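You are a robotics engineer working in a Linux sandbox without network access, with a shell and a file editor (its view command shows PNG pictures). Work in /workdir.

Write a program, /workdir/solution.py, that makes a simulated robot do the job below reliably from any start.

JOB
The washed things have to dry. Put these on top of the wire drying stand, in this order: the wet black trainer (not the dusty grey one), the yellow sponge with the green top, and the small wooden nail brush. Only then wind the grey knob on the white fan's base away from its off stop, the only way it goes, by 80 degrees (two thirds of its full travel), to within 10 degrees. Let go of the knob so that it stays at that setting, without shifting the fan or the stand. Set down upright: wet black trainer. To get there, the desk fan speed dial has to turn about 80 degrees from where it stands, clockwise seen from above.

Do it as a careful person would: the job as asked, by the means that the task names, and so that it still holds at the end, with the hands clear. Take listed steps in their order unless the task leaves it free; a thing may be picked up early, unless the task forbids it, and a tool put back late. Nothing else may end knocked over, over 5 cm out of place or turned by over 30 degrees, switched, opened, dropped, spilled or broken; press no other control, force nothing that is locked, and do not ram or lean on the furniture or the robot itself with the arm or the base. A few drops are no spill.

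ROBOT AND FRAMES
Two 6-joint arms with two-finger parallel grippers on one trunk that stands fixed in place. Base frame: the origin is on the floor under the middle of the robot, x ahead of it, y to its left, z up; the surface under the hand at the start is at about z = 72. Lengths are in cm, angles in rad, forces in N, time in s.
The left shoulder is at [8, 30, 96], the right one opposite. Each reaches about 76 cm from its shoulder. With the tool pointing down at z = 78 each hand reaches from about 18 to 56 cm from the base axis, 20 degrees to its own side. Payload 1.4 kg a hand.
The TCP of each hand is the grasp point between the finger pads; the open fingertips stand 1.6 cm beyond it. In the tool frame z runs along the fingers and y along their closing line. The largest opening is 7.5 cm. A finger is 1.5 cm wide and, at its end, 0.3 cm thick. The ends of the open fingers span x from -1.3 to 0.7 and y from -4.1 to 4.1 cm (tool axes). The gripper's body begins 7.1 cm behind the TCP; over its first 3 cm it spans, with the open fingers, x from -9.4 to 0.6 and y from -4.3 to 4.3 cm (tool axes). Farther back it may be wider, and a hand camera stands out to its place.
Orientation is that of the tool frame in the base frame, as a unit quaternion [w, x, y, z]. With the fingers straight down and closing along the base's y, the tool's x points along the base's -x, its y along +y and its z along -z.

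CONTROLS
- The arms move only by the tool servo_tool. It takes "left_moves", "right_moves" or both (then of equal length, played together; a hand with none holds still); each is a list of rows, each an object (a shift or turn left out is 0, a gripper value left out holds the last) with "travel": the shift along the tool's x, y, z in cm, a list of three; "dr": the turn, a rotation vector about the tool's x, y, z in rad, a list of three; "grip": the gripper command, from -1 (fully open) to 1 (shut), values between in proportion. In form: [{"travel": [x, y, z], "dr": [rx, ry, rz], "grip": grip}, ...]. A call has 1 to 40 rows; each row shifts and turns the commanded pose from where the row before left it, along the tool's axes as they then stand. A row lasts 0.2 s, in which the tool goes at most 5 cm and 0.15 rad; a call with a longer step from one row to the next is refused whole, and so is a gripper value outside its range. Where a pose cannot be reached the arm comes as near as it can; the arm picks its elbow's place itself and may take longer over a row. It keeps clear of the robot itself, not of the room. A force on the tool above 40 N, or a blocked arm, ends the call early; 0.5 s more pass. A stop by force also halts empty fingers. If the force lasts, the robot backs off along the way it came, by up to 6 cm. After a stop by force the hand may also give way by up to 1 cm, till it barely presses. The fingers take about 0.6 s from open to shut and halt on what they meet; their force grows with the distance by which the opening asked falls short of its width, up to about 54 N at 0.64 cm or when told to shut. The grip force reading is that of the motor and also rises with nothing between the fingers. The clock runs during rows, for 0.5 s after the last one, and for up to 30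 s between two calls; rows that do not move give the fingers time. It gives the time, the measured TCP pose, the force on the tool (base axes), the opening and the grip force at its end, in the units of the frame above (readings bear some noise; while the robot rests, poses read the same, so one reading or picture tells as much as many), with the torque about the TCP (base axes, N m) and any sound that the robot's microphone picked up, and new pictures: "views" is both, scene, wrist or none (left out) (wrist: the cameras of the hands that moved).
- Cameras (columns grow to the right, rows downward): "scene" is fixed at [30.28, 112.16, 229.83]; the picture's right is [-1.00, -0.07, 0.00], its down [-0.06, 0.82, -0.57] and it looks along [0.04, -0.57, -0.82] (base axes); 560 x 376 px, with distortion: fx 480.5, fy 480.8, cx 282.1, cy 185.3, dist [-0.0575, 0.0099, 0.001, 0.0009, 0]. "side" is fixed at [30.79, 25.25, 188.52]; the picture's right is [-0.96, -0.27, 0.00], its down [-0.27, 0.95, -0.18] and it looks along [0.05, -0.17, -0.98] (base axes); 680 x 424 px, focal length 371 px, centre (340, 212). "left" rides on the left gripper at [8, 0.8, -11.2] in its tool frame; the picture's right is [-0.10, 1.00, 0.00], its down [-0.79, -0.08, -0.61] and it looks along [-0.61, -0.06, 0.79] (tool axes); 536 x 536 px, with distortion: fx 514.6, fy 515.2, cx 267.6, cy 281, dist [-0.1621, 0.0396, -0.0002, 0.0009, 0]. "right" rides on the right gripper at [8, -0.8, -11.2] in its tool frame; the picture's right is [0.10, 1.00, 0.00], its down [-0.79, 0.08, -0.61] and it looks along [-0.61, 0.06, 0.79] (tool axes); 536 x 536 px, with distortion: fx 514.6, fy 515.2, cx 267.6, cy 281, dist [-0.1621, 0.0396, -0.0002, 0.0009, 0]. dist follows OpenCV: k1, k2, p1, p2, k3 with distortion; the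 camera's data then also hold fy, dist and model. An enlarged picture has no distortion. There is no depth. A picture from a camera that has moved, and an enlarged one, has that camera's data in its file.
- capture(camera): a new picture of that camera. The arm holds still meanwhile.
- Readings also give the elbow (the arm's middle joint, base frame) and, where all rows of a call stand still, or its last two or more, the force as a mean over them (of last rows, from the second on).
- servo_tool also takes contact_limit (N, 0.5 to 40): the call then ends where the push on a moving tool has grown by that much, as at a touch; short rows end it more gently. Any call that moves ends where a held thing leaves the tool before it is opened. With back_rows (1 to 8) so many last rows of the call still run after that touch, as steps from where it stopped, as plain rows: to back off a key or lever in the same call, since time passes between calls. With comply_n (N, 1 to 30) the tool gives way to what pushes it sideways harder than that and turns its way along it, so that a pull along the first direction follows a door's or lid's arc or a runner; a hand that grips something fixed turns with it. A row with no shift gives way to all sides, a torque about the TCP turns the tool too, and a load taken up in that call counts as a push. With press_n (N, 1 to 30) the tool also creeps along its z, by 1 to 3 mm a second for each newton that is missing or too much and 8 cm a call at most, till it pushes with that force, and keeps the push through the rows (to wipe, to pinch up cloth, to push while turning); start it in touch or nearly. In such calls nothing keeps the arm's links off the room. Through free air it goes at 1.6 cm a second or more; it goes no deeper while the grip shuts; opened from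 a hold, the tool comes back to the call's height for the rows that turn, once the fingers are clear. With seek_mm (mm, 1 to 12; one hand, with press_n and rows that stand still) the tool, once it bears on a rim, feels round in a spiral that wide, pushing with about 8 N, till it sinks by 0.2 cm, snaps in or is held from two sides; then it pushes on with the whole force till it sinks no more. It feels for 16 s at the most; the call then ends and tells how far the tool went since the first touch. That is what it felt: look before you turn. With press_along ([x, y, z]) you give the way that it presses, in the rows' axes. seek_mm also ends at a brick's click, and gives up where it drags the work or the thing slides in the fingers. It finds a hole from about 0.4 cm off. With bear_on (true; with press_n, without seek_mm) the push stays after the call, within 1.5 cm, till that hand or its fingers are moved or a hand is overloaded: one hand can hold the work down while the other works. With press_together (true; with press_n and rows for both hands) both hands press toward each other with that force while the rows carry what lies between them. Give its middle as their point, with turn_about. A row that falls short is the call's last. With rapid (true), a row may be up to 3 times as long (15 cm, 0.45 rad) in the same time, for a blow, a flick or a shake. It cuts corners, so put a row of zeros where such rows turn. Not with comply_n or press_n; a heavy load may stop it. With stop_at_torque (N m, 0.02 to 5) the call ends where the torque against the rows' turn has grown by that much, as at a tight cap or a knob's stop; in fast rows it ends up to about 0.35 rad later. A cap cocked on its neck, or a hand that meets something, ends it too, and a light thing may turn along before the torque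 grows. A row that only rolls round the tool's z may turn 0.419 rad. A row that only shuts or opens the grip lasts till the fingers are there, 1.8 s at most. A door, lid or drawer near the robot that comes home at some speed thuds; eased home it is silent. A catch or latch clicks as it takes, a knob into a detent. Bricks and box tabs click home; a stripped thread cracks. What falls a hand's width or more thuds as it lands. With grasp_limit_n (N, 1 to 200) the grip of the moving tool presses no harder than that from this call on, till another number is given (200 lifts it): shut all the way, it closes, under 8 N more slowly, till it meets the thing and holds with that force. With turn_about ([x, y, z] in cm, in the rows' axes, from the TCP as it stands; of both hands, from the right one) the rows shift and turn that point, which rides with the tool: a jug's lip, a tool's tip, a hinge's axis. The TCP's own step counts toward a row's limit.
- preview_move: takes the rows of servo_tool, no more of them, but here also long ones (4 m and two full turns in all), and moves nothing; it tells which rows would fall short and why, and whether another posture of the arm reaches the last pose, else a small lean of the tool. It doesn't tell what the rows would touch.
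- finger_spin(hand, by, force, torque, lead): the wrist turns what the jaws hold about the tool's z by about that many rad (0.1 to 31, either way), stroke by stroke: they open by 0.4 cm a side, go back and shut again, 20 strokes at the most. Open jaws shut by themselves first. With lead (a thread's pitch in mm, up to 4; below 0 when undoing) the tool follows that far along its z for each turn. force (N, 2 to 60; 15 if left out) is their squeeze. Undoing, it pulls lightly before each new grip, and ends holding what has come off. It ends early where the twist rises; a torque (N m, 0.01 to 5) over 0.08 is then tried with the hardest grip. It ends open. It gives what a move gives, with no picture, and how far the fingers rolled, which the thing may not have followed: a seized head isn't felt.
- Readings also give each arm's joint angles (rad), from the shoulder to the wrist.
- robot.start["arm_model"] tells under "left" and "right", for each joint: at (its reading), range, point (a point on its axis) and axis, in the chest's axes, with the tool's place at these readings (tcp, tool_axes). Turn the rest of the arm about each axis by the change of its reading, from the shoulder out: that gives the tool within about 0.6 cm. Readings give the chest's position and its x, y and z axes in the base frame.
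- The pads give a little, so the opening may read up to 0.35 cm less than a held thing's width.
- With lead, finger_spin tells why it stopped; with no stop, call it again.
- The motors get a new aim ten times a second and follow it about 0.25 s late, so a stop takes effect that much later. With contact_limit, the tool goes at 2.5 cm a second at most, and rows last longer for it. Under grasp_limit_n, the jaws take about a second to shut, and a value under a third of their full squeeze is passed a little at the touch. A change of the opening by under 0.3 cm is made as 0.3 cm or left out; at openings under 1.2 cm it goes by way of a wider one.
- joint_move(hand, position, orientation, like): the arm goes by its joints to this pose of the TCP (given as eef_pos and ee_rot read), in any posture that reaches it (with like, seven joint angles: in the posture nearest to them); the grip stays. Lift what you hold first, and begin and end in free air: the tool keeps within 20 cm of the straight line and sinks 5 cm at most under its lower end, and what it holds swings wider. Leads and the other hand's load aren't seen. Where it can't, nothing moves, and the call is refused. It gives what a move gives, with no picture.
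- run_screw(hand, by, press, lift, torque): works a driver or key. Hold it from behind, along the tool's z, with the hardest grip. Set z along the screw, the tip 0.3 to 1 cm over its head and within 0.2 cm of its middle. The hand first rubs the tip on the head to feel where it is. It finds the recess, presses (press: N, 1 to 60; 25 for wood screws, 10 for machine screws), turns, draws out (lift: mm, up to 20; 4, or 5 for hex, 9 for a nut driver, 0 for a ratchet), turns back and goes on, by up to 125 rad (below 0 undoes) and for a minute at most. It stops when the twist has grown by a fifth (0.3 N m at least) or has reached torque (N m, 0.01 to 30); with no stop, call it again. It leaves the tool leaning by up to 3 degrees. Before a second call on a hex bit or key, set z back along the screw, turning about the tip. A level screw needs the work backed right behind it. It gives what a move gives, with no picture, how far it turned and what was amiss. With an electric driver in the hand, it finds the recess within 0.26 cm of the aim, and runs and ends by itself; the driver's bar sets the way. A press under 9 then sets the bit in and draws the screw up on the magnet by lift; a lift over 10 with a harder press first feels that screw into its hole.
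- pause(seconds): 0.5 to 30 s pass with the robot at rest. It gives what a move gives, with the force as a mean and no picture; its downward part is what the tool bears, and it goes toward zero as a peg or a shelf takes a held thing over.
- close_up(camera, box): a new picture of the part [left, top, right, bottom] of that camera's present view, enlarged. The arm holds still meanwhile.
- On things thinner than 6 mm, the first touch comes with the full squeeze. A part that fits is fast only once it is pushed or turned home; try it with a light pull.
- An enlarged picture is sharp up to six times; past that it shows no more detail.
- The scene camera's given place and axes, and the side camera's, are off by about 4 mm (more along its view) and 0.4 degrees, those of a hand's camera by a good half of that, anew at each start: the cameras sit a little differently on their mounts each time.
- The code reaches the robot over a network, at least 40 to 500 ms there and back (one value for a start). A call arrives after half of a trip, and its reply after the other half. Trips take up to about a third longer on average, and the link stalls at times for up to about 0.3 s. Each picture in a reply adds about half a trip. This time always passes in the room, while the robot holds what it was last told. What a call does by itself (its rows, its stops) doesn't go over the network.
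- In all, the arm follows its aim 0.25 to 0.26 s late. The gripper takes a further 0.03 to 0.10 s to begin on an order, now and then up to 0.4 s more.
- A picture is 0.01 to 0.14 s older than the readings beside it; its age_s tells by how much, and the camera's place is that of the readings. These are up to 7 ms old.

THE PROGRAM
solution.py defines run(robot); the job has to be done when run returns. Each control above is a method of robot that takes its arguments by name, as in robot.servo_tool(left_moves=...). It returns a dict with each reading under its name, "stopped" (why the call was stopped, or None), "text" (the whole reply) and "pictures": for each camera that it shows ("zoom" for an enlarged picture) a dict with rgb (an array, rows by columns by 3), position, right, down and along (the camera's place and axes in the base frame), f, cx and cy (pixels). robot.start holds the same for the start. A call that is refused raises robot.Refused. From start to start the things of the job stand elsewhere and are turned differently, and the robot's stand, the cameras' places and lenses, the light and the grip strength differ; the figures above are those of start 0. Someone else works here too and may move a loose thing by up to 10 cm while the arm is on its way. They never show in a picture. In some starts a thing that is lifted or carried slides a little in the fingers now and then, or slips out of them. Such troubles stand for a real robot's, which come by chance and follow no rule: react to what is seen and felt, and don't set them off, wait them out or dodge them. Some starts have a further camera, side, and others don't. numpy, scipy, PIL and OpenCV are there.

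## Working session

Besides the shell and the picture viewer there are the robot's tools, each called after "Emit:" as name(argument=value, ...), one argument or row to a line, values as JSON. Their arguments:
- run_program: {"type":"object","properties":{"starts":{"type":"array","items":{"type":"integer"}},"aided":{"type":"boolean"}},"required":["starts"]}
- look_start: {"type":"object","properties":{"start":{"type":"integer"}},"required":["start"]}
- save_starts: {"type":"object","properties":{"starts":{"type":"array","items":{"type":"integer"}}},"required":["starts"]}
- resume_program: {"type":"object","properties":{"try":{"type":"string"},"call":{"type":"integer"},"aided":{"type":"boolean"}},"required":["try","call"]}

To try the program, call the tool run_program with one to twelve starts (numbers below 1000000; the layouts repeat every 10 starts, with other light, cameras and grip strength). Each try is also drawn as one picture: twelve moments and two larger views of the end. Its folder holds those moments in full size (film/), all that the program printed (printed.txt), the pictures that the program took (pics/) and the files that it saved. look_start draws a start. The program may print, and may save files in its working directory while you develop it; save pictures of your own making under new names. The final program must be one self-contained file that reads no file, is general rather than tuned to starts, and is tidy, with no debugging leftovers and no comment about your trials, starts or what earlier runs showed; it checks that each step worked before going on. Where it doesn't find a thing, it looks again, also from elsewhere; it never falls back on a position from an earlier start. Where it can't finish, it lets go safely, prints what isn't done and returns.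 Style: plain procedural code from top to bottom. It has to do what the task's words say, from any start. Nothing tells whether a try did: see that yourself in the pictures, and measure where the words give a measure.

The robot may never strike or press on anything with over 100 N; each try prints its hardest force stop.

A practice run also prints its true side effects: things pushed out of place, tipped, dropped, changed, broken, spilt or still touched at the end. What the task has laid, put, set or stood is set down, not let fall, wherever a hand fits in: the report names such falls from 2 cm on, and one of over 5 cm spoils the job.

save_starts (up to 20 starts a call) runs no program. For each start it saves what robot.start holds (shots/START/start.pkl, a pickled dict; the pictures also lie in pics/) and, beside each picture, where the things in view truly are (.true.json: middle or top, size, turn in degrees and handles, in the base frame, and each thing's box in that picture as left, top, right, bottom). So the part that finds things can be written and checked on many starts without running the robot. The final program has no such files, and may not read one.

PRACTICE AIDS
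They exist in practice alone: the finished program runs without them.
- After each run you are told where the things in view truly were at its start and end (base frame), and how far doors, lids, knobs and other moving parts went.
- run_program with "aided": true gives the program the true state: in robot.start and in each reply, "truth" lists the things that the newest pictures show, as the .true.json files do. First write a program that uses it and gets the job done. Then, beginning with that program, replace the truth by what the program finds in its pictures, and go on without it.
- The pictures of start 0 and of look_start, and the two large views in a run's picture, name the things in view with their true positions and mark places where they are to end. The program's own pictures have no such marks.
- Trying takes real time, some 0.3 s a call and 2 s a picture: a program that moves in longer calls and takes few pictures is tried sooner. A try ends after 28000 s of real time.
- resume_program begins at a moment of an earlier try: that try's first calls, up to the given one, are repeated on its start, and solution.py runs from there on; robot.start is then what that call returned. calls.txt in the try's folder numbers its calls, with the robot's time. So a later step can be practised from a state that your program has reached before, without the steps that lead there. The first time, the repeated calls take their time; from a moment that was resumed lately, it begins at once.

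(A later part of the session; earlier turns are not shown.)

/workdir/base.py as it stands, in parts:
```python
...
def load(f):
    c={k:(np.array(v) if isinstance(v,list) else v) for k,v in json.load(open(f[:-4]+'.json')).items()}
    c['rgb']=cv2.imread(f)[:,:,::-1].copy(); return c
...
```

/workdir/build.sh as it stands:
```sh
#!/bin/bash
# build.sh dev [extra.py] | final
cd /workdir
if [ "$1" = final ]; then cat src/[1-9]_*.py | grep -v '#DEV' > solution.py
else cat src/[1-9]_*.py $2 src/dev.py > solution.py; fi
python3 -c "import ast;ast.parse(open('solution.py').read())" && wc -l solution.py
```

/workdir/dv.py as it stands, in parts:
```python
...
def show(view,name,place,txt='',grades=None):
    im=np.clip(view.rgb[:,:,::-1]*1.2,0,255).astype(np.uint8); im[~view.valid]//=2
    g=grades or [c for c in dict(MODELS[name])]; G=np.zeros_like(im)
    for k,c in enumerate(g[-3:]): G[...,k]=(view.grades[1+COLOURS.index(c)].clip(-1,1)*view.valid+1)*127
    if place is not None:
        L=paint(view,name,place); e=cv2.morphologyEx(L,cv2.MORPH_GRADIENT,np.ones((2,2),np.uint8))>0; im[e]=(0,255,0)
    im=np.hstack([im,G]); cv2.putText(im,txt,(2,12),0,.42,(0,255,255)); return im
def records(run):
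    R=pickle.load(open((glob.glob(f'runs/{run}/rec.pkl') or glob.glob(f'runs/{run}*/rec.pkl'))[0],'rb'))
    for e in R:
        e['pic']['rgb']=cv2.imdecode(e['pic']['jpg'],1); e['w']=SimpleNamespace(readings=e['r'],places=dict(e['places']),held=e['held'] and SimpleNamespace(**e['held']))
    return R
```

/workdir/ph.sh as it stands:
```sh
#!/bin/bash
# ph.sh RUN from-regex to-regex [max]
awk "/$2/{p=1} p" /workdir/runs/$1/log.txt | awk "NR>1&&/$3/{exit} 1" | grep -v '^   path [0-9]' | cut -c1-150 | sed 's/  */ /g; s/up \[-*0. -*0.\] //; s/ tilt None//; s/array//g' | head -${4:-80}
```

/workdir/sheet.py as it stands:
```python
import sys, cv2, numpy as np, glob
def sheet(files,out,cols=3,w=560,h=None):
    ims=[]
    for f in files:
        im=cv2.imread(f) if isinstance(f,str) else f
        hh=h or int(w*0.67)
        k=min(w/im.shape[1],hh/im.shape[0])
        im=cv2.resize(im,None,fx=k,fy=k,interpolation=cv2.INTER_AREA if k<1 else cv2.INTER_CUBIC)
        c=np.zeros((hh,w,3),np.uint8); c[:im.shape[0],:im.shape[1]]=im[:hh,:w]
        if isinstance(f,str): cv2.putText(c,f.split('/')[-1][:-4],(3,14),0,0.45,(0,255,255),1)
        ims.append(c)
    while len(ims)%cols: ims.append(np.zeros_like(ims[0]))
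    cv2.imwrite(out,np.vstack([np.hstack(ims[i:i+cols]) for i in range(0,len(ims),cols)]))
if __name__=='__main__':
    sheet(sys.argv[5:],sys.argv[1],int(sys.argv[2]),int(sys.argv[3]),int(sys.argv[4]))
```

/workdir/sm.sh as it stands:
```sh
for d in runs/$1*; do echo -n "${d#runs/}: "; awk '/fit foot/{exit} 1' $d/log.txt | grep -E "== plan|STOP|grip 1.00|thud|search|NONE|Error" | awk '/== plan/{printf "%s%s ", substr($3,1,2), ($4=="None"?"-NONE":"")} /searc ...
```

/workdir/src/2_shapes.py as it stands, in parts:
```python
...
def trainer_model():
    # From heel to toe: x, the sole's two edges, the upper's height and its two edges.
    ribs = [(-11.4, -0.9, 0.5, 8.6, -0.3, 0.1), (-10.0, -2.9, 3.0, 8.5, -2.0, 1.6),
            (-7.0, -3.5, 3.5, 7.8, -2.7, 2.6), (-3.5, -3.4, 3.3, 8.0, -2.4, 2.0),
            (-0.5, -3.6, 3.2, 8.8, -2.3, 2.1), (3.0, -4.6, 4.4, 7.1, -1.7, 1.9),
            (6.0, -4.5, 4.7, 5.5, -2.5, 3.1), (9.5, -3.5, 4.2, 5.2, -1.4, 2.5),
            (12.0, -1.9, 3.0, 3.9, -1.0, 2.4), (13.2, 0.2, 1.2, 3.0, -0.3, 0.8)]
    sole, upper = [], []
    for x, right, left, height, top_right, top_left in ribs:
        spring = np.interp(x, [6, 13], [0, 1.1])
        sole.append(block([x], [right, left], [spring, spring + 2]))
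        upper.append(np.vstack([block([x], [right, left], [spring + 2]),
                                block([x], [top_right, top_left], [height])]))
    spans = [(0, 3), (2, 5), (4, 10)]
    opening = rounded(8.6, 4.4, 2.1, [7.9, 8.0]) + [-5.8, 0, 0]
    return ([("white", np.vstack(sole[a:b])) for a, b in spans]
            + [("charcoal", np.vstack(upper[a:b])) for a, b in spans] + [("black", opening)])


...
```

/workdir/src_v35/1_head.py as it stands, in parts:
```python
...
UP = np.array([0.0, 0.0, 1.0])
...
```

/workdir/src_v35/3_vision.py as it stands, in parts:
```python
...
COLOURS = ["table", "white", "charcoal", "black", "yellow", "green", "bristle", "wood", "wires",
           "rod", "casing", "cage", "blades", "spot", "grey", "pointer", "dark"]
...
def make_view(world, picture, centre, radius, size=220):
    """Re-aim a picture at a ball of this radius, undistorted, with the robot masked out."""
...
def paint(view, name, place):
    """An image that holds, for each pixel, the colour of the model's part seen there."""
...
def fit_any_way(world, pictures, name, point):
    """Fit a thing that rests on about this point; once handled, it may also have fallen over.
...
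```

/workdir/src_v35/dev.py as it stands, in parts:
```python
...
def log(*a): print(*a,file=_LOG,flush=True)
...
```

Emit:
run_program(
  starts=[142,144,150,151,152,153,154,155,156,157],
  aided=true,
)

```text
start 142: the program ran to its end; ended at 350 s after 149 calls; force stops 0; side effects: none; picture: runs/059_start142/film.png
truly, at the start (base frame, cm): wet trainer middle [42.0, 41.7, 77.5], turned -95.0 degrees; wire drying stand top [60.4, 4.9, 84.8], turned -96.0 degrees; sponge middle [46.3, -22.0, 73.6]; nail brush middle [35.2, 1.8, 73.7], turned 12.0 degrees; desk fan speed dial middle [66.3, -28.2, 76.7], turned to 0.0 degrees (shut 0.0, open 120.0); desk fan vanes middle [68.5, -30.0, 98.5], turned to -0.6 degrees (shut 0.0, open 180.0); desk fan middle [71.7, -32.6, 91.9], turned -129.0 degrees; wire drying stand middle [60.4, 4.9, 78.4], turned -96.0 degrees
truly, at the end (base frame, cm): wet trainer middle [59.2, 11.9, 90.3], turned -41.0 degrees; wire drying stand top [60.4, 4.9, 84.8], turned -96.0 degrees; sponge middle [65.3, -4.2, 86.4]; nail brush middle [52.5, -3.7, 86.5], turned 34.0 degrees; desk fan speed dial middle [66.3, -28.1, 76.7], turned to 79.5 degrees (shut 0.0, open 120.0)
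truly, parts that move: desk fan speed dial turns from 0 (shut) to 120 (open) degrees: 0 at the start, 0 to 79.5 on the way, 79.5 at the end; desk fan vanes turns from 0 (shut) to 180 (open) degrees: -0.6 at the start, -0.6 to 70714.3 on the way, 70714.3 at the end
Done: trainer, sponge and brush are on the stand, and the knob is set.

start 144: the program ran to its end; ended at 347 s after 141 calls; force stops 0; side effects: none; picture: runs/059_start144/film.png
truly, at the start (base frame, cm): wet trainer middle [32.7, 36.1, 77.5], turned 26.0 degrees; wire drying stand top [53.4, -0.4, 84.8], turned 166.0 degrees; sponge middle [29.0, -14.1, 73.6]; nail brush middle [27.9, 9.2, 73.7], turned -127.0 degrees; desk fan speed dial middle [56.3, -33.2, 76.7], turned to 0.0 degrees (shut 0.0, open 120.0); desk fan vanes middle [58.5, -35.0, 98.5], turned to -0.6 degrees (shut 0.0, open 180.0); desk fan middle [61.7, -37.6, 91.9], turned -129.0 degrees; wire drying stand middle [53.4, -0.4, 78.4], turned 166.0 degrees; desk fan cord middle [76.3, -47.8, 73.2]
truly, at the end (base frame, cm): wet trainer middle [43.8, 4.1, 90.3], turned -99.0 degrees; wire drying stand top [53.4, -0.4, 84.8], turned 166.0 degrees; sponge middle [59.2, -6.3, 86.4]; nail brush middle [55.6, 6.4, 86.5], turned -60.0 degrees; desk fan speed dial middle [56.3, -33.1, 76.7], turned to 78.5 degrees (shut 0.0, open 120.0); desk fan vanes middle [58.5, -34.9, 98.5], turned to 129945.3 degrees (shut 0.0, open 180.0); desk fan middle [61.7, -37.6, 91.9], turned -129.0 degrees
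truly, parts that move: desk fan speed dial turns from 0 (shut) to 120 (open) degrees: 0 at the start, 0 to 78.5 on the way, 78.5 at the end; desk fan vanes turns from 0 (shut) to 180 (open) degrees: -0.6 at the start, -0.6 to 129945 on the way, 129945 at the end
Done: trainer, sponge and brush are on the stand, and the knob is set.

start 150: the program ran to its end; ended at 362 s after 148 calls; force stops 0; side effects: none; picture: runs/059_start150/film.png
truly, at the start (base frame, cm): wet trainer middle [39.6, 39.9, 77.5], turned -78.0 degrees; wire drying stand top [57.4, 5.8, 84.8], turned -154.0 degrees; sponge middle [38.1, -32.7, 73.6]; nail brush middle [31.5, 12.0, 73.7], turned 63.0 degrees; desk fan speed dial middle [61.3, -28.2, 76.7], turned to 0.0 degrees (shut 0.0, open 120.0); desk fan vanes middle [63.5, -30.0, 98.5], turned to -0.6 degrees (shut 0.0, open 180.0); desk fan middle [66.7, -32.6, 91.9], turned -129.0 degrees; wire drying stand middle [57.4, 5.8, 78.4], turned -154.0 degrees
truly, at the end (base frame, cm): wet trainer middle [60.3, 8.7, 90.3], turned -35.0 degrees; wire drying stand top [57.4, 5.8, 84.8], turned -154.0 degrees; sponge middle [54.1, -2.7, 86.4]; nail brush middle [45.6, 5.9, 86.5], turned 141.0 degrees; desk fan speed dial middle [61.4, -28.1, 76.7], turned to 79.4 degrees (shut 0.0, open 120.0); desk fan vanes middle [63.6, -29.9, 98.5], turned to 149846.0 degrees (shut 0.0, open 180.0)
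truly, parts that move: desk fan speed dial turns from 0 (shut) to 120 (open) degrees: 0 at the start, 0 to 79.4 on the way, 79.4 at the end; desk fan vanes turns from 0 (shut) to 180 (open) degrees: -0.6 at the start, -0.7 to 149846 on the way, 149846 at the end
Done: trainer, sponge and brush are on the stand, and the knob is set.

start 151: the program ran to its end; ended at 489 s after 189 calls; force stops 0; side effects: none; picture: runs/059_start151/film.png
truly, at the start (base frame, cm): wet trainer middle [33.0, 32.4, 77.5], turned -66.0 degrees; wire drying stand top [58.2, 3.7, 84.8], turned -93.0 degrees; sponge middle [34.2, -17.0, 73.6]; nail brush middle [38.3, 10.6, 73.7], turned 118.0 degrees; desk fan speed dial middle [61.3, -28.2, 76.7], turned to 0.0 degrees (shut 0.0, open 120.0); desk fan vanes middle [63.5, -30.0, 98.5], turned to -0.6 degrees (shut 0.0, open 180.0); desk fan middle [66.7, -32.6, 91.9], turned -129.0 degrees; wire drying stand middle [58.2, 3.7, 78.4], turned -93.0 degrees
truly, at the end (base frame, cm): wet trainer middle [59.7, 9.9, 90.3], turned -50.0 degrees; wire drying stand top [58.2, 3.7, 84.8], turned -93.0 degrees; sponge middle [53.8, -5.2, 86.4]; nail brush middle [51.8, 5.2, 86.5], turned 121.0 degrees; desk fan speed dial middle [61.3, -28.1, 76.7], turned to 77.1 degrees (shut 0.0, open 120.0); desk fan vanes middle [63.5, -30.0, 98.5], turned to 415872.9 degrees (shut 0.0, open 180.0)
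truly, parts that move: desk fan speed dial turns from 0 (shut) to 120 (open) degrees: 0 at the start, 0 to 77.1 on the way, 77.1 at the end; desk fan vanes turns from 0 (shut) to 180 (open) degrees: -0.6 at the start, -0.6 to 415873 on the way, 415873 at the end
Done: trainer, sponge and brush are on the stand, and the knob is set.

start 152: the program ran to its end; ended at 356 s after 158 calls; force stops 0; side effects: none; picture: runs/059_start152/film.png
truly, at the start (base frame, cm): wet trainer middle [42.0, 41.7, 77.5], turned -95.0 degrees; wire drying stand top [60.4, 4.9, 84.8], turned -96.0 degrees; sponge middle [46.3, -22.0, 73.6]; nail brush middle [35.2, 1.8, 73.7], turned 12.0 degrees; desk fan speed dial middle [66.3, -28.2, 76.7], turned to 0.0 degrees (shut 0.0, open 120.0); desk fan vanes middle [68.5, -30.0, 98.5], turned to -0.6 degrees (shut 0.0, open 180.0); desk fan middle [71.7, -32.6, 91.9], turned -129.0 degrees; wire drying stand middle [60.4, 4.9, 78.4], turned -96.0 degrees
truly, at the end (base frame, cm): wet trainer middle [59.4, 13.9, 90.3], turned -22.0 degrees; wire drying stand top [60.4, 4.9, 84.8], turned -96.0 degrees; sponge middle [65.2, -4.6, 86.4]; nail brush middle [53.2, -3.8, 86.5], turned 32.0 degrees; desk fan speed dial middle [66.3, -28.1, 76.7], turned to 78.3 degrees (shut 0.0, open 120.0)
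truly, parts that move: desk fan speed dial turns from 0 (shut) to 120 (open) degrees: 0 at the start, 0 to 78.4 on the way, 78.3 at the end; desk fan vanes turns from 0 (shut) to 180 (open) degrees: -0.6 at the start, -0.6 to 68017.6 on the way, 68017.6 at the end
Done: trainer, sponge and brush are on the stand, and the knob is set.

start 153: the program ran to its end; ended at 374 s after 144 calls; force stops 0; side effects: none; picture: runs/059_start153/film.png
truly, at the start (base frame, cm): wet trainer middle [49.3, 30.1, 77.5], turned 180.0 degrees; wire drying stand top [58.8, 0.8, 84.8], turned -180.0 degrees; sponge middle [33.5, -22.6, 73.6]; nail brush middle [28.6, 0.5, 73.7], turned 42.0 degrees; desk fan speed dial middle [61.3, -28.2, 76.7], turned to 0.0 degrees (shut 0.0, open 120.0); desk fan vanes middle [63.5, -30.0, 98.5], turned to -0.6 degrees (shut 0.0, open 180.0); desk fan middle [66.7, -32.6, 91.9], turned -129.0 degrees; wire drying stand middle [58.8, 0.8, 78.4], turned -180.0 degrees
truly, at the end (base frame, cm): wet trainer middle [51.4, 7.2, 90.3], turned 154.0 degrees; wire drying stand top [58.8, 0.8, 84.8], turned -180.0 degrees; sponge middle [63.2, -6.9, 86.4]; nail brush middle [49.1, -5.5, 86.5], turned -1.0 degrees; desk fan speed dial middle [61.3, -28.2, 76.7], turned to 78.5 degrees (shut 0.0, open 120.0); desk fan vanes middle [63.5, -30.0, 98.5], turned to 133628.2 degrees (shut 0.0, open 180.0)
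truly, parts that move: desk fan speed dial turns from 0 (shut) to 120 (open) degrees: 0 at the start, 0 to 78.5 on the way, 78.5 at the end; desk fan vanes turns from 0 (shut) to 180 (open) degrees: -0.6 at the start, -0.6 to 133628 on the way, 133628 at the end
Done: trainer, sponge and brush are on the stand, and the knob is set.

start 154: the program ran to its end; ended at 328 s after 144 calls; force stops 0; side effects: none; picture: runs/059_start154/film.png
truly, at the start (base frame, cm): wet trainer middle [32.7, 36.1, 77.5], turned 26.0 degrees; wire drying stand top [53.4, -0.4, 84.8], turned 166.0 degrees; sponge middle [29.0, -14.1, 73.6]; nail brush middle [27.9, 9.2, 73.7], turned -127.0 degrees; desk fan speed dial middle [56.3, -33.2, 76.7], turned to 0.0 degrees (shut 0.0, open 120.0); desk fan vanes middle [58.5, -35.0, 98.5], turned to -0.6 degrees (shut 0.0, open 180.0); desk fan middle [61.7, -37.6, 91.9], turned -129.0 degrees; wire drying stand middle [53.4, -0.4, 78.4], turned 166.0 degrees; desk fan cord middle [76.3, -47.8, 73.2]
truly, at the end (base frame, cm): wet trainer middle [43.5, 4.5, 90.3], turned -100.0 degrees; wire drying stand top [53.4, -0.4, 84.8], turned 166.0 degrees; sponge middle [59.8, 2.3, 86.4]; nail brush middle [50.2, -7.5, 86.5], turned -151.0 degrees; desk fan speed dial middle [56.3, -33.1, 76.7], turned to 78.5 degrees (shut 0.0, open 120.0); desk fan vanes middle [58.5, -34.9, 98.5], turned to 115489.7 degrees (shut 0.0, open 180.0); desk fan middle [61.7, -37.6, 91.9], turned -129.0 degrees
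truly, parts that move: desk fan speed dial turns from 0 (shut) to 120 (open) degrees: 0 at the start, 0 to 78.5 on the way, 78.5 at the end; desk fan vanes turns from 0 (shut) to 180 (open) degrees: -0.6 at the start, -0.6 to 115490 on the way, 115490 at the end
Done: trainer, sponge and brush are on the stand, and the knob is set.

start 155: the program ran to its end; ended at 403 s after 170 calls; force stops 0; side effects: none; picture: runs/059_start155/film.png
truly, at the start (base frame, cm): wet trainer middle [51.5, 33.1, 77.5], turned -178.0 degrees; wire drying stand top [53.1, 4.3, 84.8], turned -80.0 degrees; sponge middle [38.5, -26.2, 73.6]; nail brush middle [29.2, 6.0, 73.7], turned 65.0 degrees; desk fan speed dial middle [61.3, -28.2, 76.7], turned to 0.0 degrees (shut 0.0, open 120.0); desk fan vanes middle [63.5, -30.0, 98.5], turned to -0.6 degrees (shut 0.0, open 180.0); desk fan middle [66.7, -32.6, 91.9], turned -129.0 degrees; wire drying stand middle [53.1, 4.3, 78.4], turned -80.0 degrees
truly, at the end (base frame, cm): wet trainer middle [51.1, 11.3, 90.3], turned 179.0 degrees; wire drying stand top [53.1, 4.3, 84.8], turned -80.0 degrees; sponge middle [62.1, -3.1, 86.4]; nail brush middle [48.8, -5.6, 86.5], turned -16.0 degrees; desk fan speed dial middle [61.3, -28.1, 76.7], turned to 81.7 degrees (shut 0.0, open 120.0); desk fan vanes middle [63.5, -30.0, 98.5], turned to 232620.5 degrees (shut 0.0, open 180.0)
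truly, parts that move: desk fan speed dial turns from 0 (shut) to 120 (open) degrees: 0 at the start, 0 to 81.7 on the way, 81.7 at the end; desk fan vanes turns from 0 (shut) to 180 (open) degrees: -0.6 at the start, -0.6 to 232620 on the way, 232620 at the end
Done: trainer, sponge and brush are on the stand, and the knob is set.

start 156: the program ran to its end; ended at 347 s after 144 calls; force stops 0; side effects: none; picture: runs/059_start156/film.png
truly, at the start (base frame, cm): wet trainer middle [53.0, 39.5, 77.5], turned 133.0 degrees; wire drying stand top [49.1, 2.7, 84.8], turned 91.0 degrees; sponge middle [29.5, -24.0, 73.6]; nail brush middle [29.2, 13.4, 73.7], turned -105.0 degrees; desk fan speed dial middle [61.3, -28.2, 76.7], turned to 0.0 degrees (shut 0.0, open 120.0); desk fan vanes middle [63.5, -30.0, 98.5], turned to -0.6 degrees (shut 0.0, open 180.0); desk fan middle [66.7, -32.6, 91.9], turned -129.0 degrees; wire drying stand middle [49.1, 2.7, 78.4], turned 91.0 degrees
truly, at the end (base frame, cm): wet trainer middle [49.4, 10.0, 90.3], turned -158.0 degrees; wire drying stand top [49.1, 2.7, 84.8], turned 91.0 degrees; sponge middle [55.1, -4.5, 86.4]; nail brush middle [41.5, -5.8, 86.5], turned -107.0 degrees; desk fan speed dial middle [61.3, -28.2, 76.7], turned to 79.0 degrees (shut 0.0, open 120.0); desk fan vanes middle [63.5, -30.0, 98.5], turned to 118037.9 degrees (shut 0.0, open 180.0)
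truly, parts that move: desk fan speed dial turns from 0 (shut) to 120 (open) degrees: 0 at the start, 0 to 79 on the way, 79 at the end; desk fan vanes turns from 0 (shut) to 180 (open) degrees: -0.6 at the start, -0.6 to 118038 on the way, 118038 at the end
Done: trainer, sponge and brush are on the stand, and the knob is set.

start 157: the program ran to its end; ended at 332 s after 146 calls; force stops 0; side effects: none; picture: runs/059_start157/film.png
truly, at the start (base frame, cm): wet trainer middle [43.2, 36.4, 77.5], turned 170.0 degrees; wire drying stand top [58.0, 5.5, 84.8], turned 83.0 degrees; sponge middle [44.2, -23.5, 73.6]; nail brush middle [36.4, 16.0, 73.7], turned 152.0 degrees; desk fan speed dial middle [66.3, -28.2, 76.7], turned to 0.0 degrees (shut 0.0, open 120.0); desk fan vanes middle [68.5, -30.0, 98.5], turned to -0.6 degrees (shut 0.0, open 180.0); wire drying stand middle [58.0, 5.5, 78.4], turned 83.0 degrees; desk fan middle [71.7, -32.6, 91.9], turned -129.0 degrees
truly, at the end (base frame, cm): wet trainer middle [55.6, 14.3, 90.3], turned 151.0 degrees; wire drying stand top [58.0, 5.5, 84.8], turned 83.0 degrees; sponge middle [60.5, -1.1, 86.4]; nail brush middle [49.5, 1.0, 86.5], turned 105.0 degrees; desk fan speed dial middle [66.3, -28.1, 76.7], turned to 78.1 degrees (shut 0.0, open 120.0)
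truly, parts that move: desk fan speed dial turns from 0 (shut) to 120 (open) degrees: 0 at the start, 0 to 78.1 on the way, 78.1 at the end; desk fan vanes turns from 0 (shut) to 180 (open) degrees: -0.6 at the start, -0.6 to 82328.3 on the way, 82328.3 at the end
Done: trainer, sponge and brush are on the stand, and the knob is set.
```

```bash
cd /workdir && ./sm.sh 059; rm -rf src_v36; cp -r src src_v36; ./build.sh final; awk 'length>100{print FILENAME":"FNR": "length}' solution.py | wc -l; python3 -m pyflakes solution.py 2>&1 | head; python3 -m pycodestyle --version 2>&1 | head -1
```

```text
059_start142: sf.82 ss.70 st.55 ss.65 sb.60 tr (1.15) (0.88) sp (5.25) (0.0) br (3.57) |-1.5/0.0|78.4/79.5
059_start144: sf.90 ss.86 st.65 ss.79 sb.75 tr (0.94) (0.91) sp (5.39) (0.0) br (3.57) |-0.2/0.0|76.5/78.5
059_start150: sf.79 ss.77 st.66 ss.65 sb.69 tr (0.93) (0.87) sp (5.1) (0.0) br (3.74) |-0.7/0.0|78.5/79.4
059_start151: sf.77 ss.89 st.55 ss.77 sb.92 tr (0.83) (0.83) sp (5.25) (0.0) br (3.72) |-4.0/0.0|67.5/68.7|58.6/59.8|76.7/77.1
059_start152: sf.88 ss.74 st.75 ss.82 sb.77 tr st.78 tr (1.18) (0.78) sp (5.34) (0.02) br (3.58) |-1.6/0.0|78.1/78.3
059_start153: sf.79 ss.87 st.72 ss.78 sb.56 tr (0.71) (0.71) sp (5.35) (0.0) br (3.57) |-1.7/0.0|75.9/78.5
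059_start154: sf.90 ss.88 st.69 ss.71 sb.77 tr (0.96) (0.89) sp (5.33) (0.0) br (3.58) |0.1/0.0|77.8/78.5
059_start155: sf.90 ss.88 st.77 ss.76 sb.77 tr (0.65) (0.65) sp (5.28) (0.0) br (3.57) |1.2/0.0|75.8/78.3|79.1/81.7
059_start156: sf.80 ss.90 st.75 ss.63 sb.71 tr (0.99) (0.99) sp (5.29) (0.0) br (3.77) |-0.3/0.0|78.3/79.0
059_start157: sf.84 ss.83 st.70 ss.69 sb.78 tr (0.68) (0.68) sp (5.35) (0.0) br (3.58) |-3.4/0.0|76.4/78.1
1419 solution.py
35
python3.13: No module named pyflakes
python3.13: No module named pycodestyle
```

View /workdir/runs/059_start144/film.png

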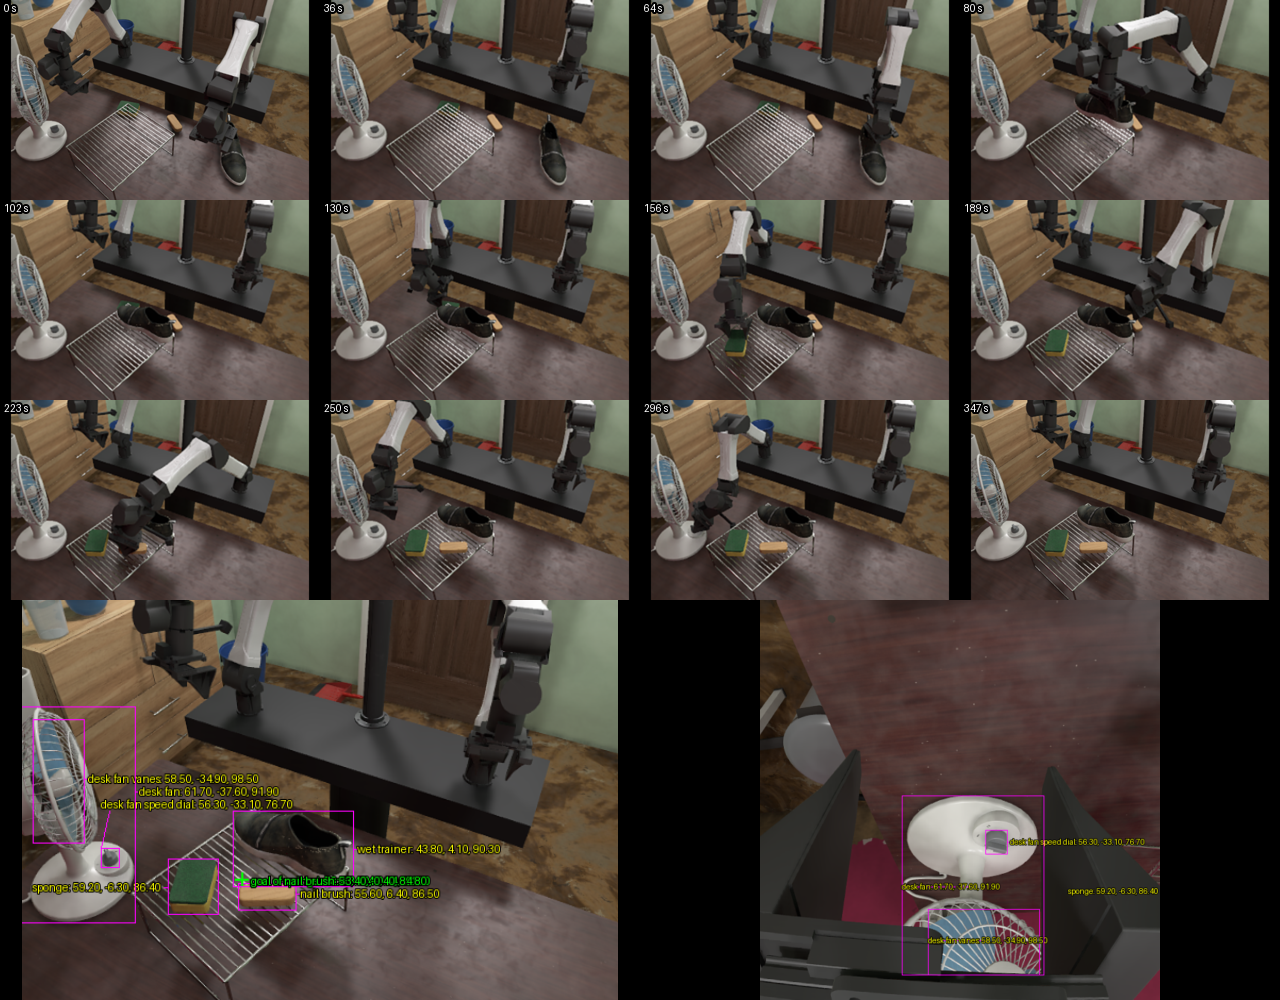

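```bash
cd /workdir && ./ph.sh 059_start151 "READ -4" "READ 58" 100 | grep -v "fit fingers\|fit profile"; python3 - <<'EOF'
import json,glob
for i in range(10):
    s=set()
    for f in glob.glob(f'shots/{i}/pics/*.true.json'):
        for t in json.load(open(f))['things']:
            if 'dust' in t['name'] or 'grey' in t['name'] or ('trainer' in t['name'] and 'wet' not in t['name']) or 'shoe' in t['name']: s.add((t['name'],str(t.get('centre'))))
    print(i,s)
EOF
```

```text
 READ -4.0 true 0.0
 281.9 r n9 57.0 -24.3 81.5 -38.4 -0.6 48.3 w 7.49 F [-8 -2 2] 
 fit foot #35 q 0.46 up [-2. 3.] moved 0.7 err [-0.5 0.2 1.4 -1. ]
 285.4 r n1 grip -0.44 57.1 -24.4 81.5 -39.0 -0.8 48.2 w 5.28 F [-2 0 1] 
 287.9 r n8 58.0 -25.4 79.7 -36.0 -0.5 67.0 w 5.28 F [0 0 1] 
 289.1 r n1 57.8 -25.5 79.4 -35.9 -0.7 67.4 w 5.28 F [2 1 1] 
 sight [-0.56 0.14 -0.48] dark 0.50
 297.5 r n5 58.9 -26.6 77.8 -36.6 -1.8 67.9 w 5.28 F [-4 0 3] 
 298.7 r n1 59.5 -26.5 78.1 -35.7 -1.2 68.6 w 5.28 F [-3 0 2] 
 301.4 r n9 60.6 -26.9 77.9 -25.8 -0.9 68.7 w 5.28 F [1 1 2] 
 302.7 r n1 59.9 -27.1 77.2 -25.5 -1.5 67.6 w 5.28 F [-1 0 -1] 
 303.8 r n1 59.9 -27.1 77.3 -25.4 -1.8 67.7 w 5.28 F [0 0 0] 
 truth desk fan speed dial [61.3, -28.2, 76.7] 1.6
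 307.1 r n1 grip 1.00 59.8 -27.2 77.2 -25.7 -2.3 67.7 w 3.07 F [-3 -1 0] 
 truth desk fan speed dial [61.3, -28.2, 76.7] 22.6
 311.2 r n16 59.9 -26.7 77.3 -45.3 -0.8 67.4 w 3.07 F [-6 -3 2] 
 313.0 r n1 grip -0.44 60.0 -26.7 77.3 -45.2 -0.7 67.2 w 5.36 F [ 0 -1 0] 
 316.4 r n12 60.1 -27.0 77.1 -25.6 -1.4 68.0 w 5.36 F [ 6 1 -4] 
 317.6 r n1 59.8 -27.1 77.2 -25.6 -1.7 67.6 w 5.36 F [ 4 0 -4] 
 320.3 r n1 grip 1.00 59.7 -27.3 77.2 -25.8 -2.4 67.4 w 3.04 F [3 1 1] 
 truth desk fan speed dial [61.3, -28.2, 76.7] 46.5
 324.5 r n16 59.8 -26.6 77.3 -44.6 -1.1 66.6 w 2.99 F [-4 -2 1] 
 325.8 r n1 grip -0.44 60.2 -26.9 77.9 -45.9 -0.2 68.1 w 5.38 F [0 1 2] 
 329.1 r n12 59.8 -27.1 77.2 -25.8 -2.2 67.7 w 5.38 F [ 4 2 -3] 
 330.3 r n1 59.9 -27.1 77.5 -25.2 -1.5 67.7 w 5.38 F [ 4 2 -3] 
 truth desk fan speed dial [61.3, -28.2, 76.7] 47.2
 333.1 r n1 grip 1.00 59.8 -27.3 77.5 -25.4 -2.0 67.8 w 3.04 F [ 3 1 -1] 
 truth desk fan speed dial [61.3, -28.2, 76.7] 66.6
 337.2 r n16 60.0 -26.6 77.6 -44.1 -0.6 66.6 w 3.04 F [-3 -2 0] 
 truth desk fan speed dial [61.3, -28.2, 76.7] 59.4
 338.5 r n1 grip -0.44 59.9 -27.0 77.8 -45.4 -0.9 67.5 w 5.36 F [-3 -1 0] 
 341.9 r n12 59.9 -26.9 77.3 -25.2 -1.8 67.6 w 5.36 F [ 4 2 -3] 
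 truth desk fan speed dial [61.3, -28.1, 76.7] 59.2
 344.6 r n1 grip 1.00 59.8 -27.3 77.4 -25.5 -2.0 67.5 w 3.07 F [3 1 0] 
 truth desk fan speed dial [61.3, -28.1, 76.7] 69.5
 348.8 r n16 59.8 -26.7 77.4 -44.4 -0.9 66.5 w 2.94 F [2 2 0] 
 350.2 r n1 grip -0.44 59.9 -26.8 77.8 -45.2 -0.6 67.4 w 5.43 F [-1 0 0] 
 351.3 r n1 grip -0.44 59.9 -26.9 77.8 -45.3 -0.6 67.6 w 5.43 F [-2 -1 0] 
 354.3 r n10 57.7 -25.1 78.6 -36.8 -0.8 67.9 w 5.43 F [ 4 1 -3] 
 356.8 r n8 56.0 -23.9 80.4 -39.6 -1.6 47.9 w 5.43 F [-1 0 -3] 
 358.2 r n1 grip -1.00 56.0 -23.9 80.4 -40.0 -1.5 48.0 w 7.49 F [ 0 0 -2] 
 363.0 r n10 52.9 -20.4 85.8 -39.8 0.5 24.3 w 7.49 F [-9 -2 0] 
 364.3 r n2 52.8 -20.4 84.6 -39.9 -0.1 23.4 w 7.49 F [-4 -1 1] 
 fit foot #38 q 0.82 up [-2. 2.] moved 1.2 err [-0.1 0.1 1.7 -0.7]
 fit knob #40 q 0.87 up [-2. 2.] moved 0.6 err [-0.4 0.4 1.5 0.4]
 READ 67.5 true 68.7
 truth desk fan speed dial [61.3, -28.1, 76.7] 59.6
 377.4 r n8 56.6 -24.4 81.3 -39.4 -0.7 47.1 w 7.49 F [-8 -3 1] 
 fit foot #41 q 0.52 up [-1. 2.] moved 0.8 err [-0.7 0.3 1.5 -1.6]
 380.9 r n1 grip -0.44 56.7 -24.5 81.4 -40.0 -0.9 47.3 w 5.41 F [-3 -2 1] 
 383.3 r n7 58.1 -25.4 80.0 -36.9 -0.4 65.6 w 5.41 F [1 1 2] 
 384.5 r n1 57.6 -25.4 79.7 -36.4 -1.1 65.6 w 5.41 F [1 1 2] 
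 sight [ 0.39 0.1 -0.82] dark 0.38
 393.2 r n7 59.6 -27.0 78.0 -36.9 -1.0 66.4 w 5.41 F [-7 -2 4] 
 394.4 r n1 60.1 -27.0 78.2 -36.5 -0.8 66.7 w 5.41 F [-5 0 3] 
 396.4 r n5 61.0 -27.4 77.8 -31.8 -0.7 67.0 w 5.41 F [2 2 2] 
 397.6 r n1 60.7 -27.5 77.6 -31.8 -0.9 66.8 w 5.41 F [-1 0 1] 
 400.2 r n1 grip 1.00 60.5 -27.6 77.4 -31.9 -1.4 66.3 w 3.17 F [-1 0 1] 
 truth desk fan speed dial [61.3, -28.1, 76.7] 67.8
 402.7 r n8 60.6 -27.4 77.4 -40.2 -0.7 66.2 w 3.15 F [-5 -2 2] 
 truth desk fan speed dial [61.3, -28.1, 76.7] 59.4
 404.5 r n1 grip -0.44 60.6 -27.4 77.4 -40.2 -0.7 66.2 w 5.46 F [0 0 0] 
 405.6 r n1 grip -0.44 60.6 -27.4 77.4 -40.2 -0.7 66.2 w 5.46 F [ 0 0 -1] 
 407.9 r n7 58.1 -25.8 78.1 -37.2 -1.5 65.3 w 5.46 F [ 4 1 -3] 
 410.3 r n7 56.8 -24.3 80.6 -40.8 -1.5 46.8 w 5.46 F [ 2 1 -2] 
 411.6 r n1 grip -1.00 56.8 -24.3 80.6 -40.7 -1.5 46.8 w 7.49 F [ 3 2 -2] 
 415.3 r n9 53.5 -21.0 85.9 -40.4 0.6 22.6 w 7.49 F [-8 -2 -1] 
 416.6 r n2 53.3 -21.0 84.8 -40.8 -0.8 21.1 w 7.49 F [-7 -3 0] 
 fit foot #44 q 0.82 up [-2. 2.] moved 1.3 err [0.1 0.1 1.6 0.4]
 fit knob #46 q 0.90 up [-3. 2.] moved 1.1 err [-0.3 0.5 1.6 1.5]
0 set()
1 set()
2 set()
3 set()
4 set()
5 set()
6 set()
7 set()
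8 set()
9 set()
```

```bash
cd /workdir && python3 sheet.py a.png 4 480 300 shots/{0,1,2,3,4,5,6,7}/pics/000_side.png; ls v | head -3; python3 - <<'EOF'
import glob,re,numpy as np
S=[];E=[]
for f in sorted(glob.glob('runs/0[345]*/log.txt')):
    if int(f[5:8])<36: continue
    r=re.findall(r'READ (\S+) true (\S+)',open(f).read())
    if len(r)>1 and r[0][1]=='0.0': S.append(float(r[0][0])); E.append((float(r[-1][0])-float(r[-1][1]),float(r[-1][1]),len(r)-1))
S=np.array(S);E=np.array(E);print(len(S),S.mean(),S.std(),S.min(),S.max(),E.mean(0),E.std(0),E.min(0),E.max(0),np.corrcoef(S,E[:,0])[0,1])
EOF
```

```text
a.png
a1.txt
a2.txt
30 -1.0966666666666667 1.195960794600819 -4.0 1.2 [-1.54666667 78.78666667  1.1       ] [0.95454468 0.78219066 0.3958114 ] [-3.2 77.1  1. ] [ 0.9 81.7  3. ] -0.09125609537058907
```

View /workdir/v/a.png

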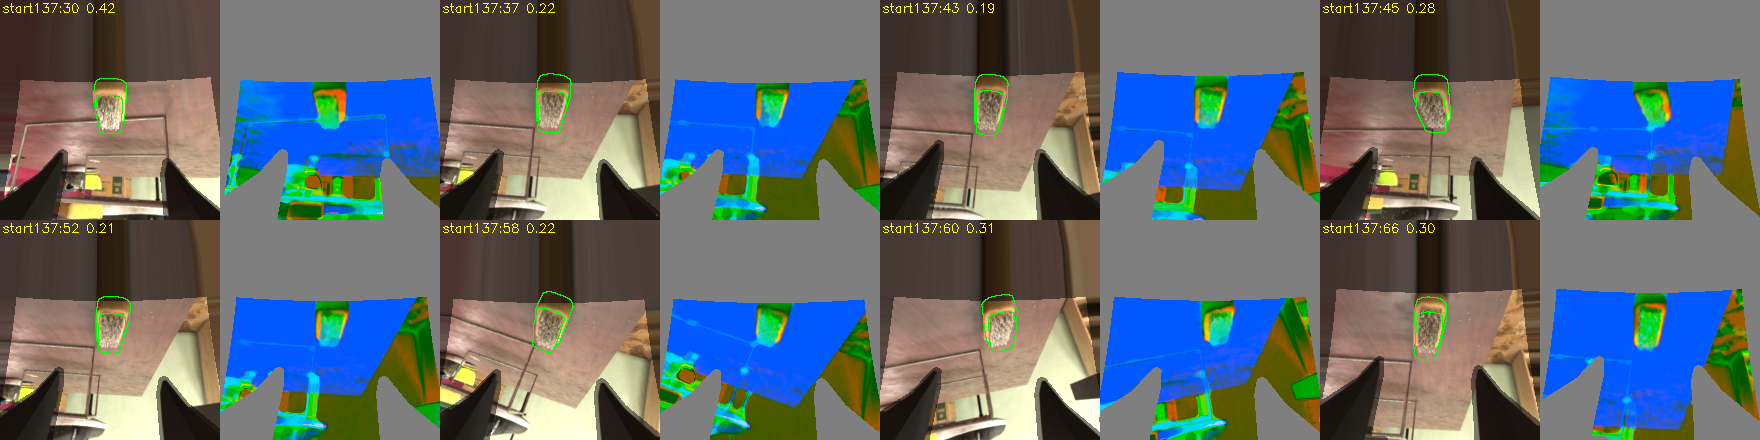

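```bash
cd /workdir && ls -la a.png; mv a.png v/b.png
```

```text
-rw-r--r-- 1 agent agent 1904504 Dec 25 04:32 a.png
```

View /workdir/v/b.png

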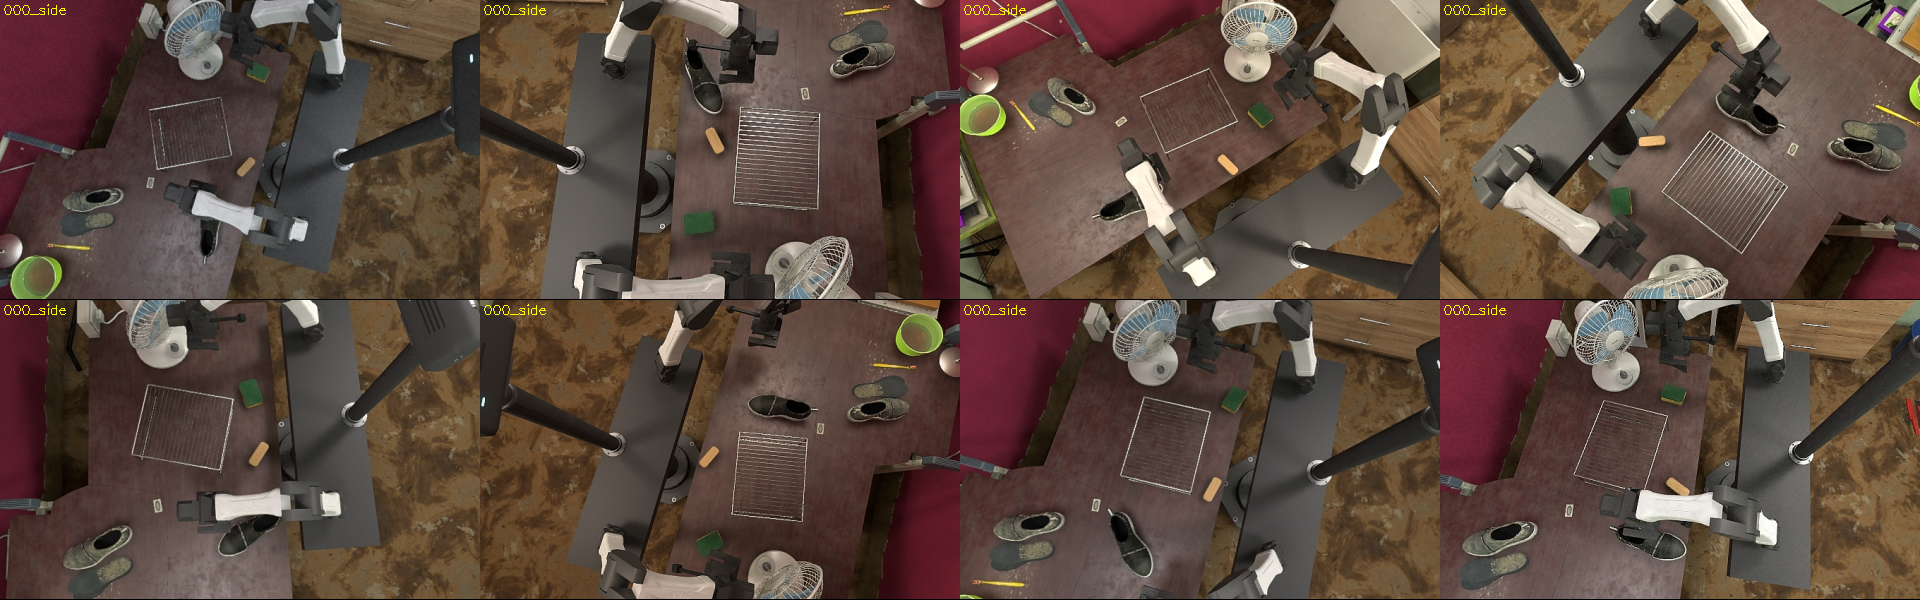

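```bash
cd /workdir && export OMP_NUM_THREADS=1 OPENBLAS_NUM_THREADS=1 && cat > t37.py <<'EOF'
exec(open('dv.py').read())
np.set_printoptions(suppress=True,precision=2,linewidth=150)
RANGE=(20,120),(-48,80)
ims=[]
for run in sys.argv[1:]:
    R=records(run); w=R[1]['w']; w.handled=set(); w.places={}; pics=[R[0]['pic'],R[1]['pic']]
    fan=R[1]['T']['desk fan speed dial']['centre']; g=np.array([fan[0]+27.5,fan[1]+70,72.]); t=np.r_[R[1]['T']['wet trainer']['centre'][:2],72]
    out=[]
    for pt in (t,g):
        P,q=fit_any_way(w,pics,'trainer',pt); v=make_view(w,pics[1],pt+4*UP,24)
        if v is None: out.append(None); continue
        L=paint(v,'trainer',P)==1+COLOURS.index('charcoal'); out.append((round(float(q),2),np.median(v.tones[L&v.valid],0)))
        ims.append(show(v,'trainer',P,'%s %.2f'%(run[-3:],q),['table','white','charcoal']))
    print(run,*out)
sheet(ims,'v/a.png',4,440,220)
EOF
python3 t37.py 059_start15{0,1,2,3,4,5,6,7} 057_start14{8,9}
```

```text
059_start150 (0.63, array([-0.16, -0.08, -0.43], dtype=float32)) (0.2, array([-0.21, -0.04, -0.1 ], dtype=float32))
059_start151 (0.52, array([-0.12, -0.07, -0.69], dtype=float32)) None
059_start152 (0.71, array([-0.2 , -0.06, -0.45], dtype=float32)) (0.19, array([-0.25, -0.07,  0.02], dtype=float32))
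059_start153 (0.69, array([-0.13, -0.07, -0.54], dtype=float32)) (0.0, array([-0.12, -0.09,  0.02], dtype=float32))
059_start154 (0.63, array([-0.08, -0.09, -0.81], dtype=float32)) (0.58, array([-0.15, -0.07, -0.03], dtype=float32))
059_start155 (0.76, array([-0.16, -0.07, -0.51], dtype=float32)) (0.0, array([-0.19, -0.08, -0.03], dtype=float32))
059_start156 (0.72, array([-0.14, -0.09, -0.52], dtype=float32)) (0.46, array([-0.14, -0.07, -0.09], dtype=float32))
059_start157 (0.68, array([-0.19, -0.09, -0.46], dtype=float32)) (0.32, array([-0.24, -0.05,  0.07], dtype=float32))
057_start148 (0.64, array([-0.17, -0.06, -0.33], dtype=float32)) (0.48, array([-0.24, -0.06,  0.01], dtype=float32))
057_start149 (0.67, array([-0.12, -0.07, -0.52], dtype=float32)) (0.53, array([-0.14, -0.08, -0.05], dtype=float32))
```

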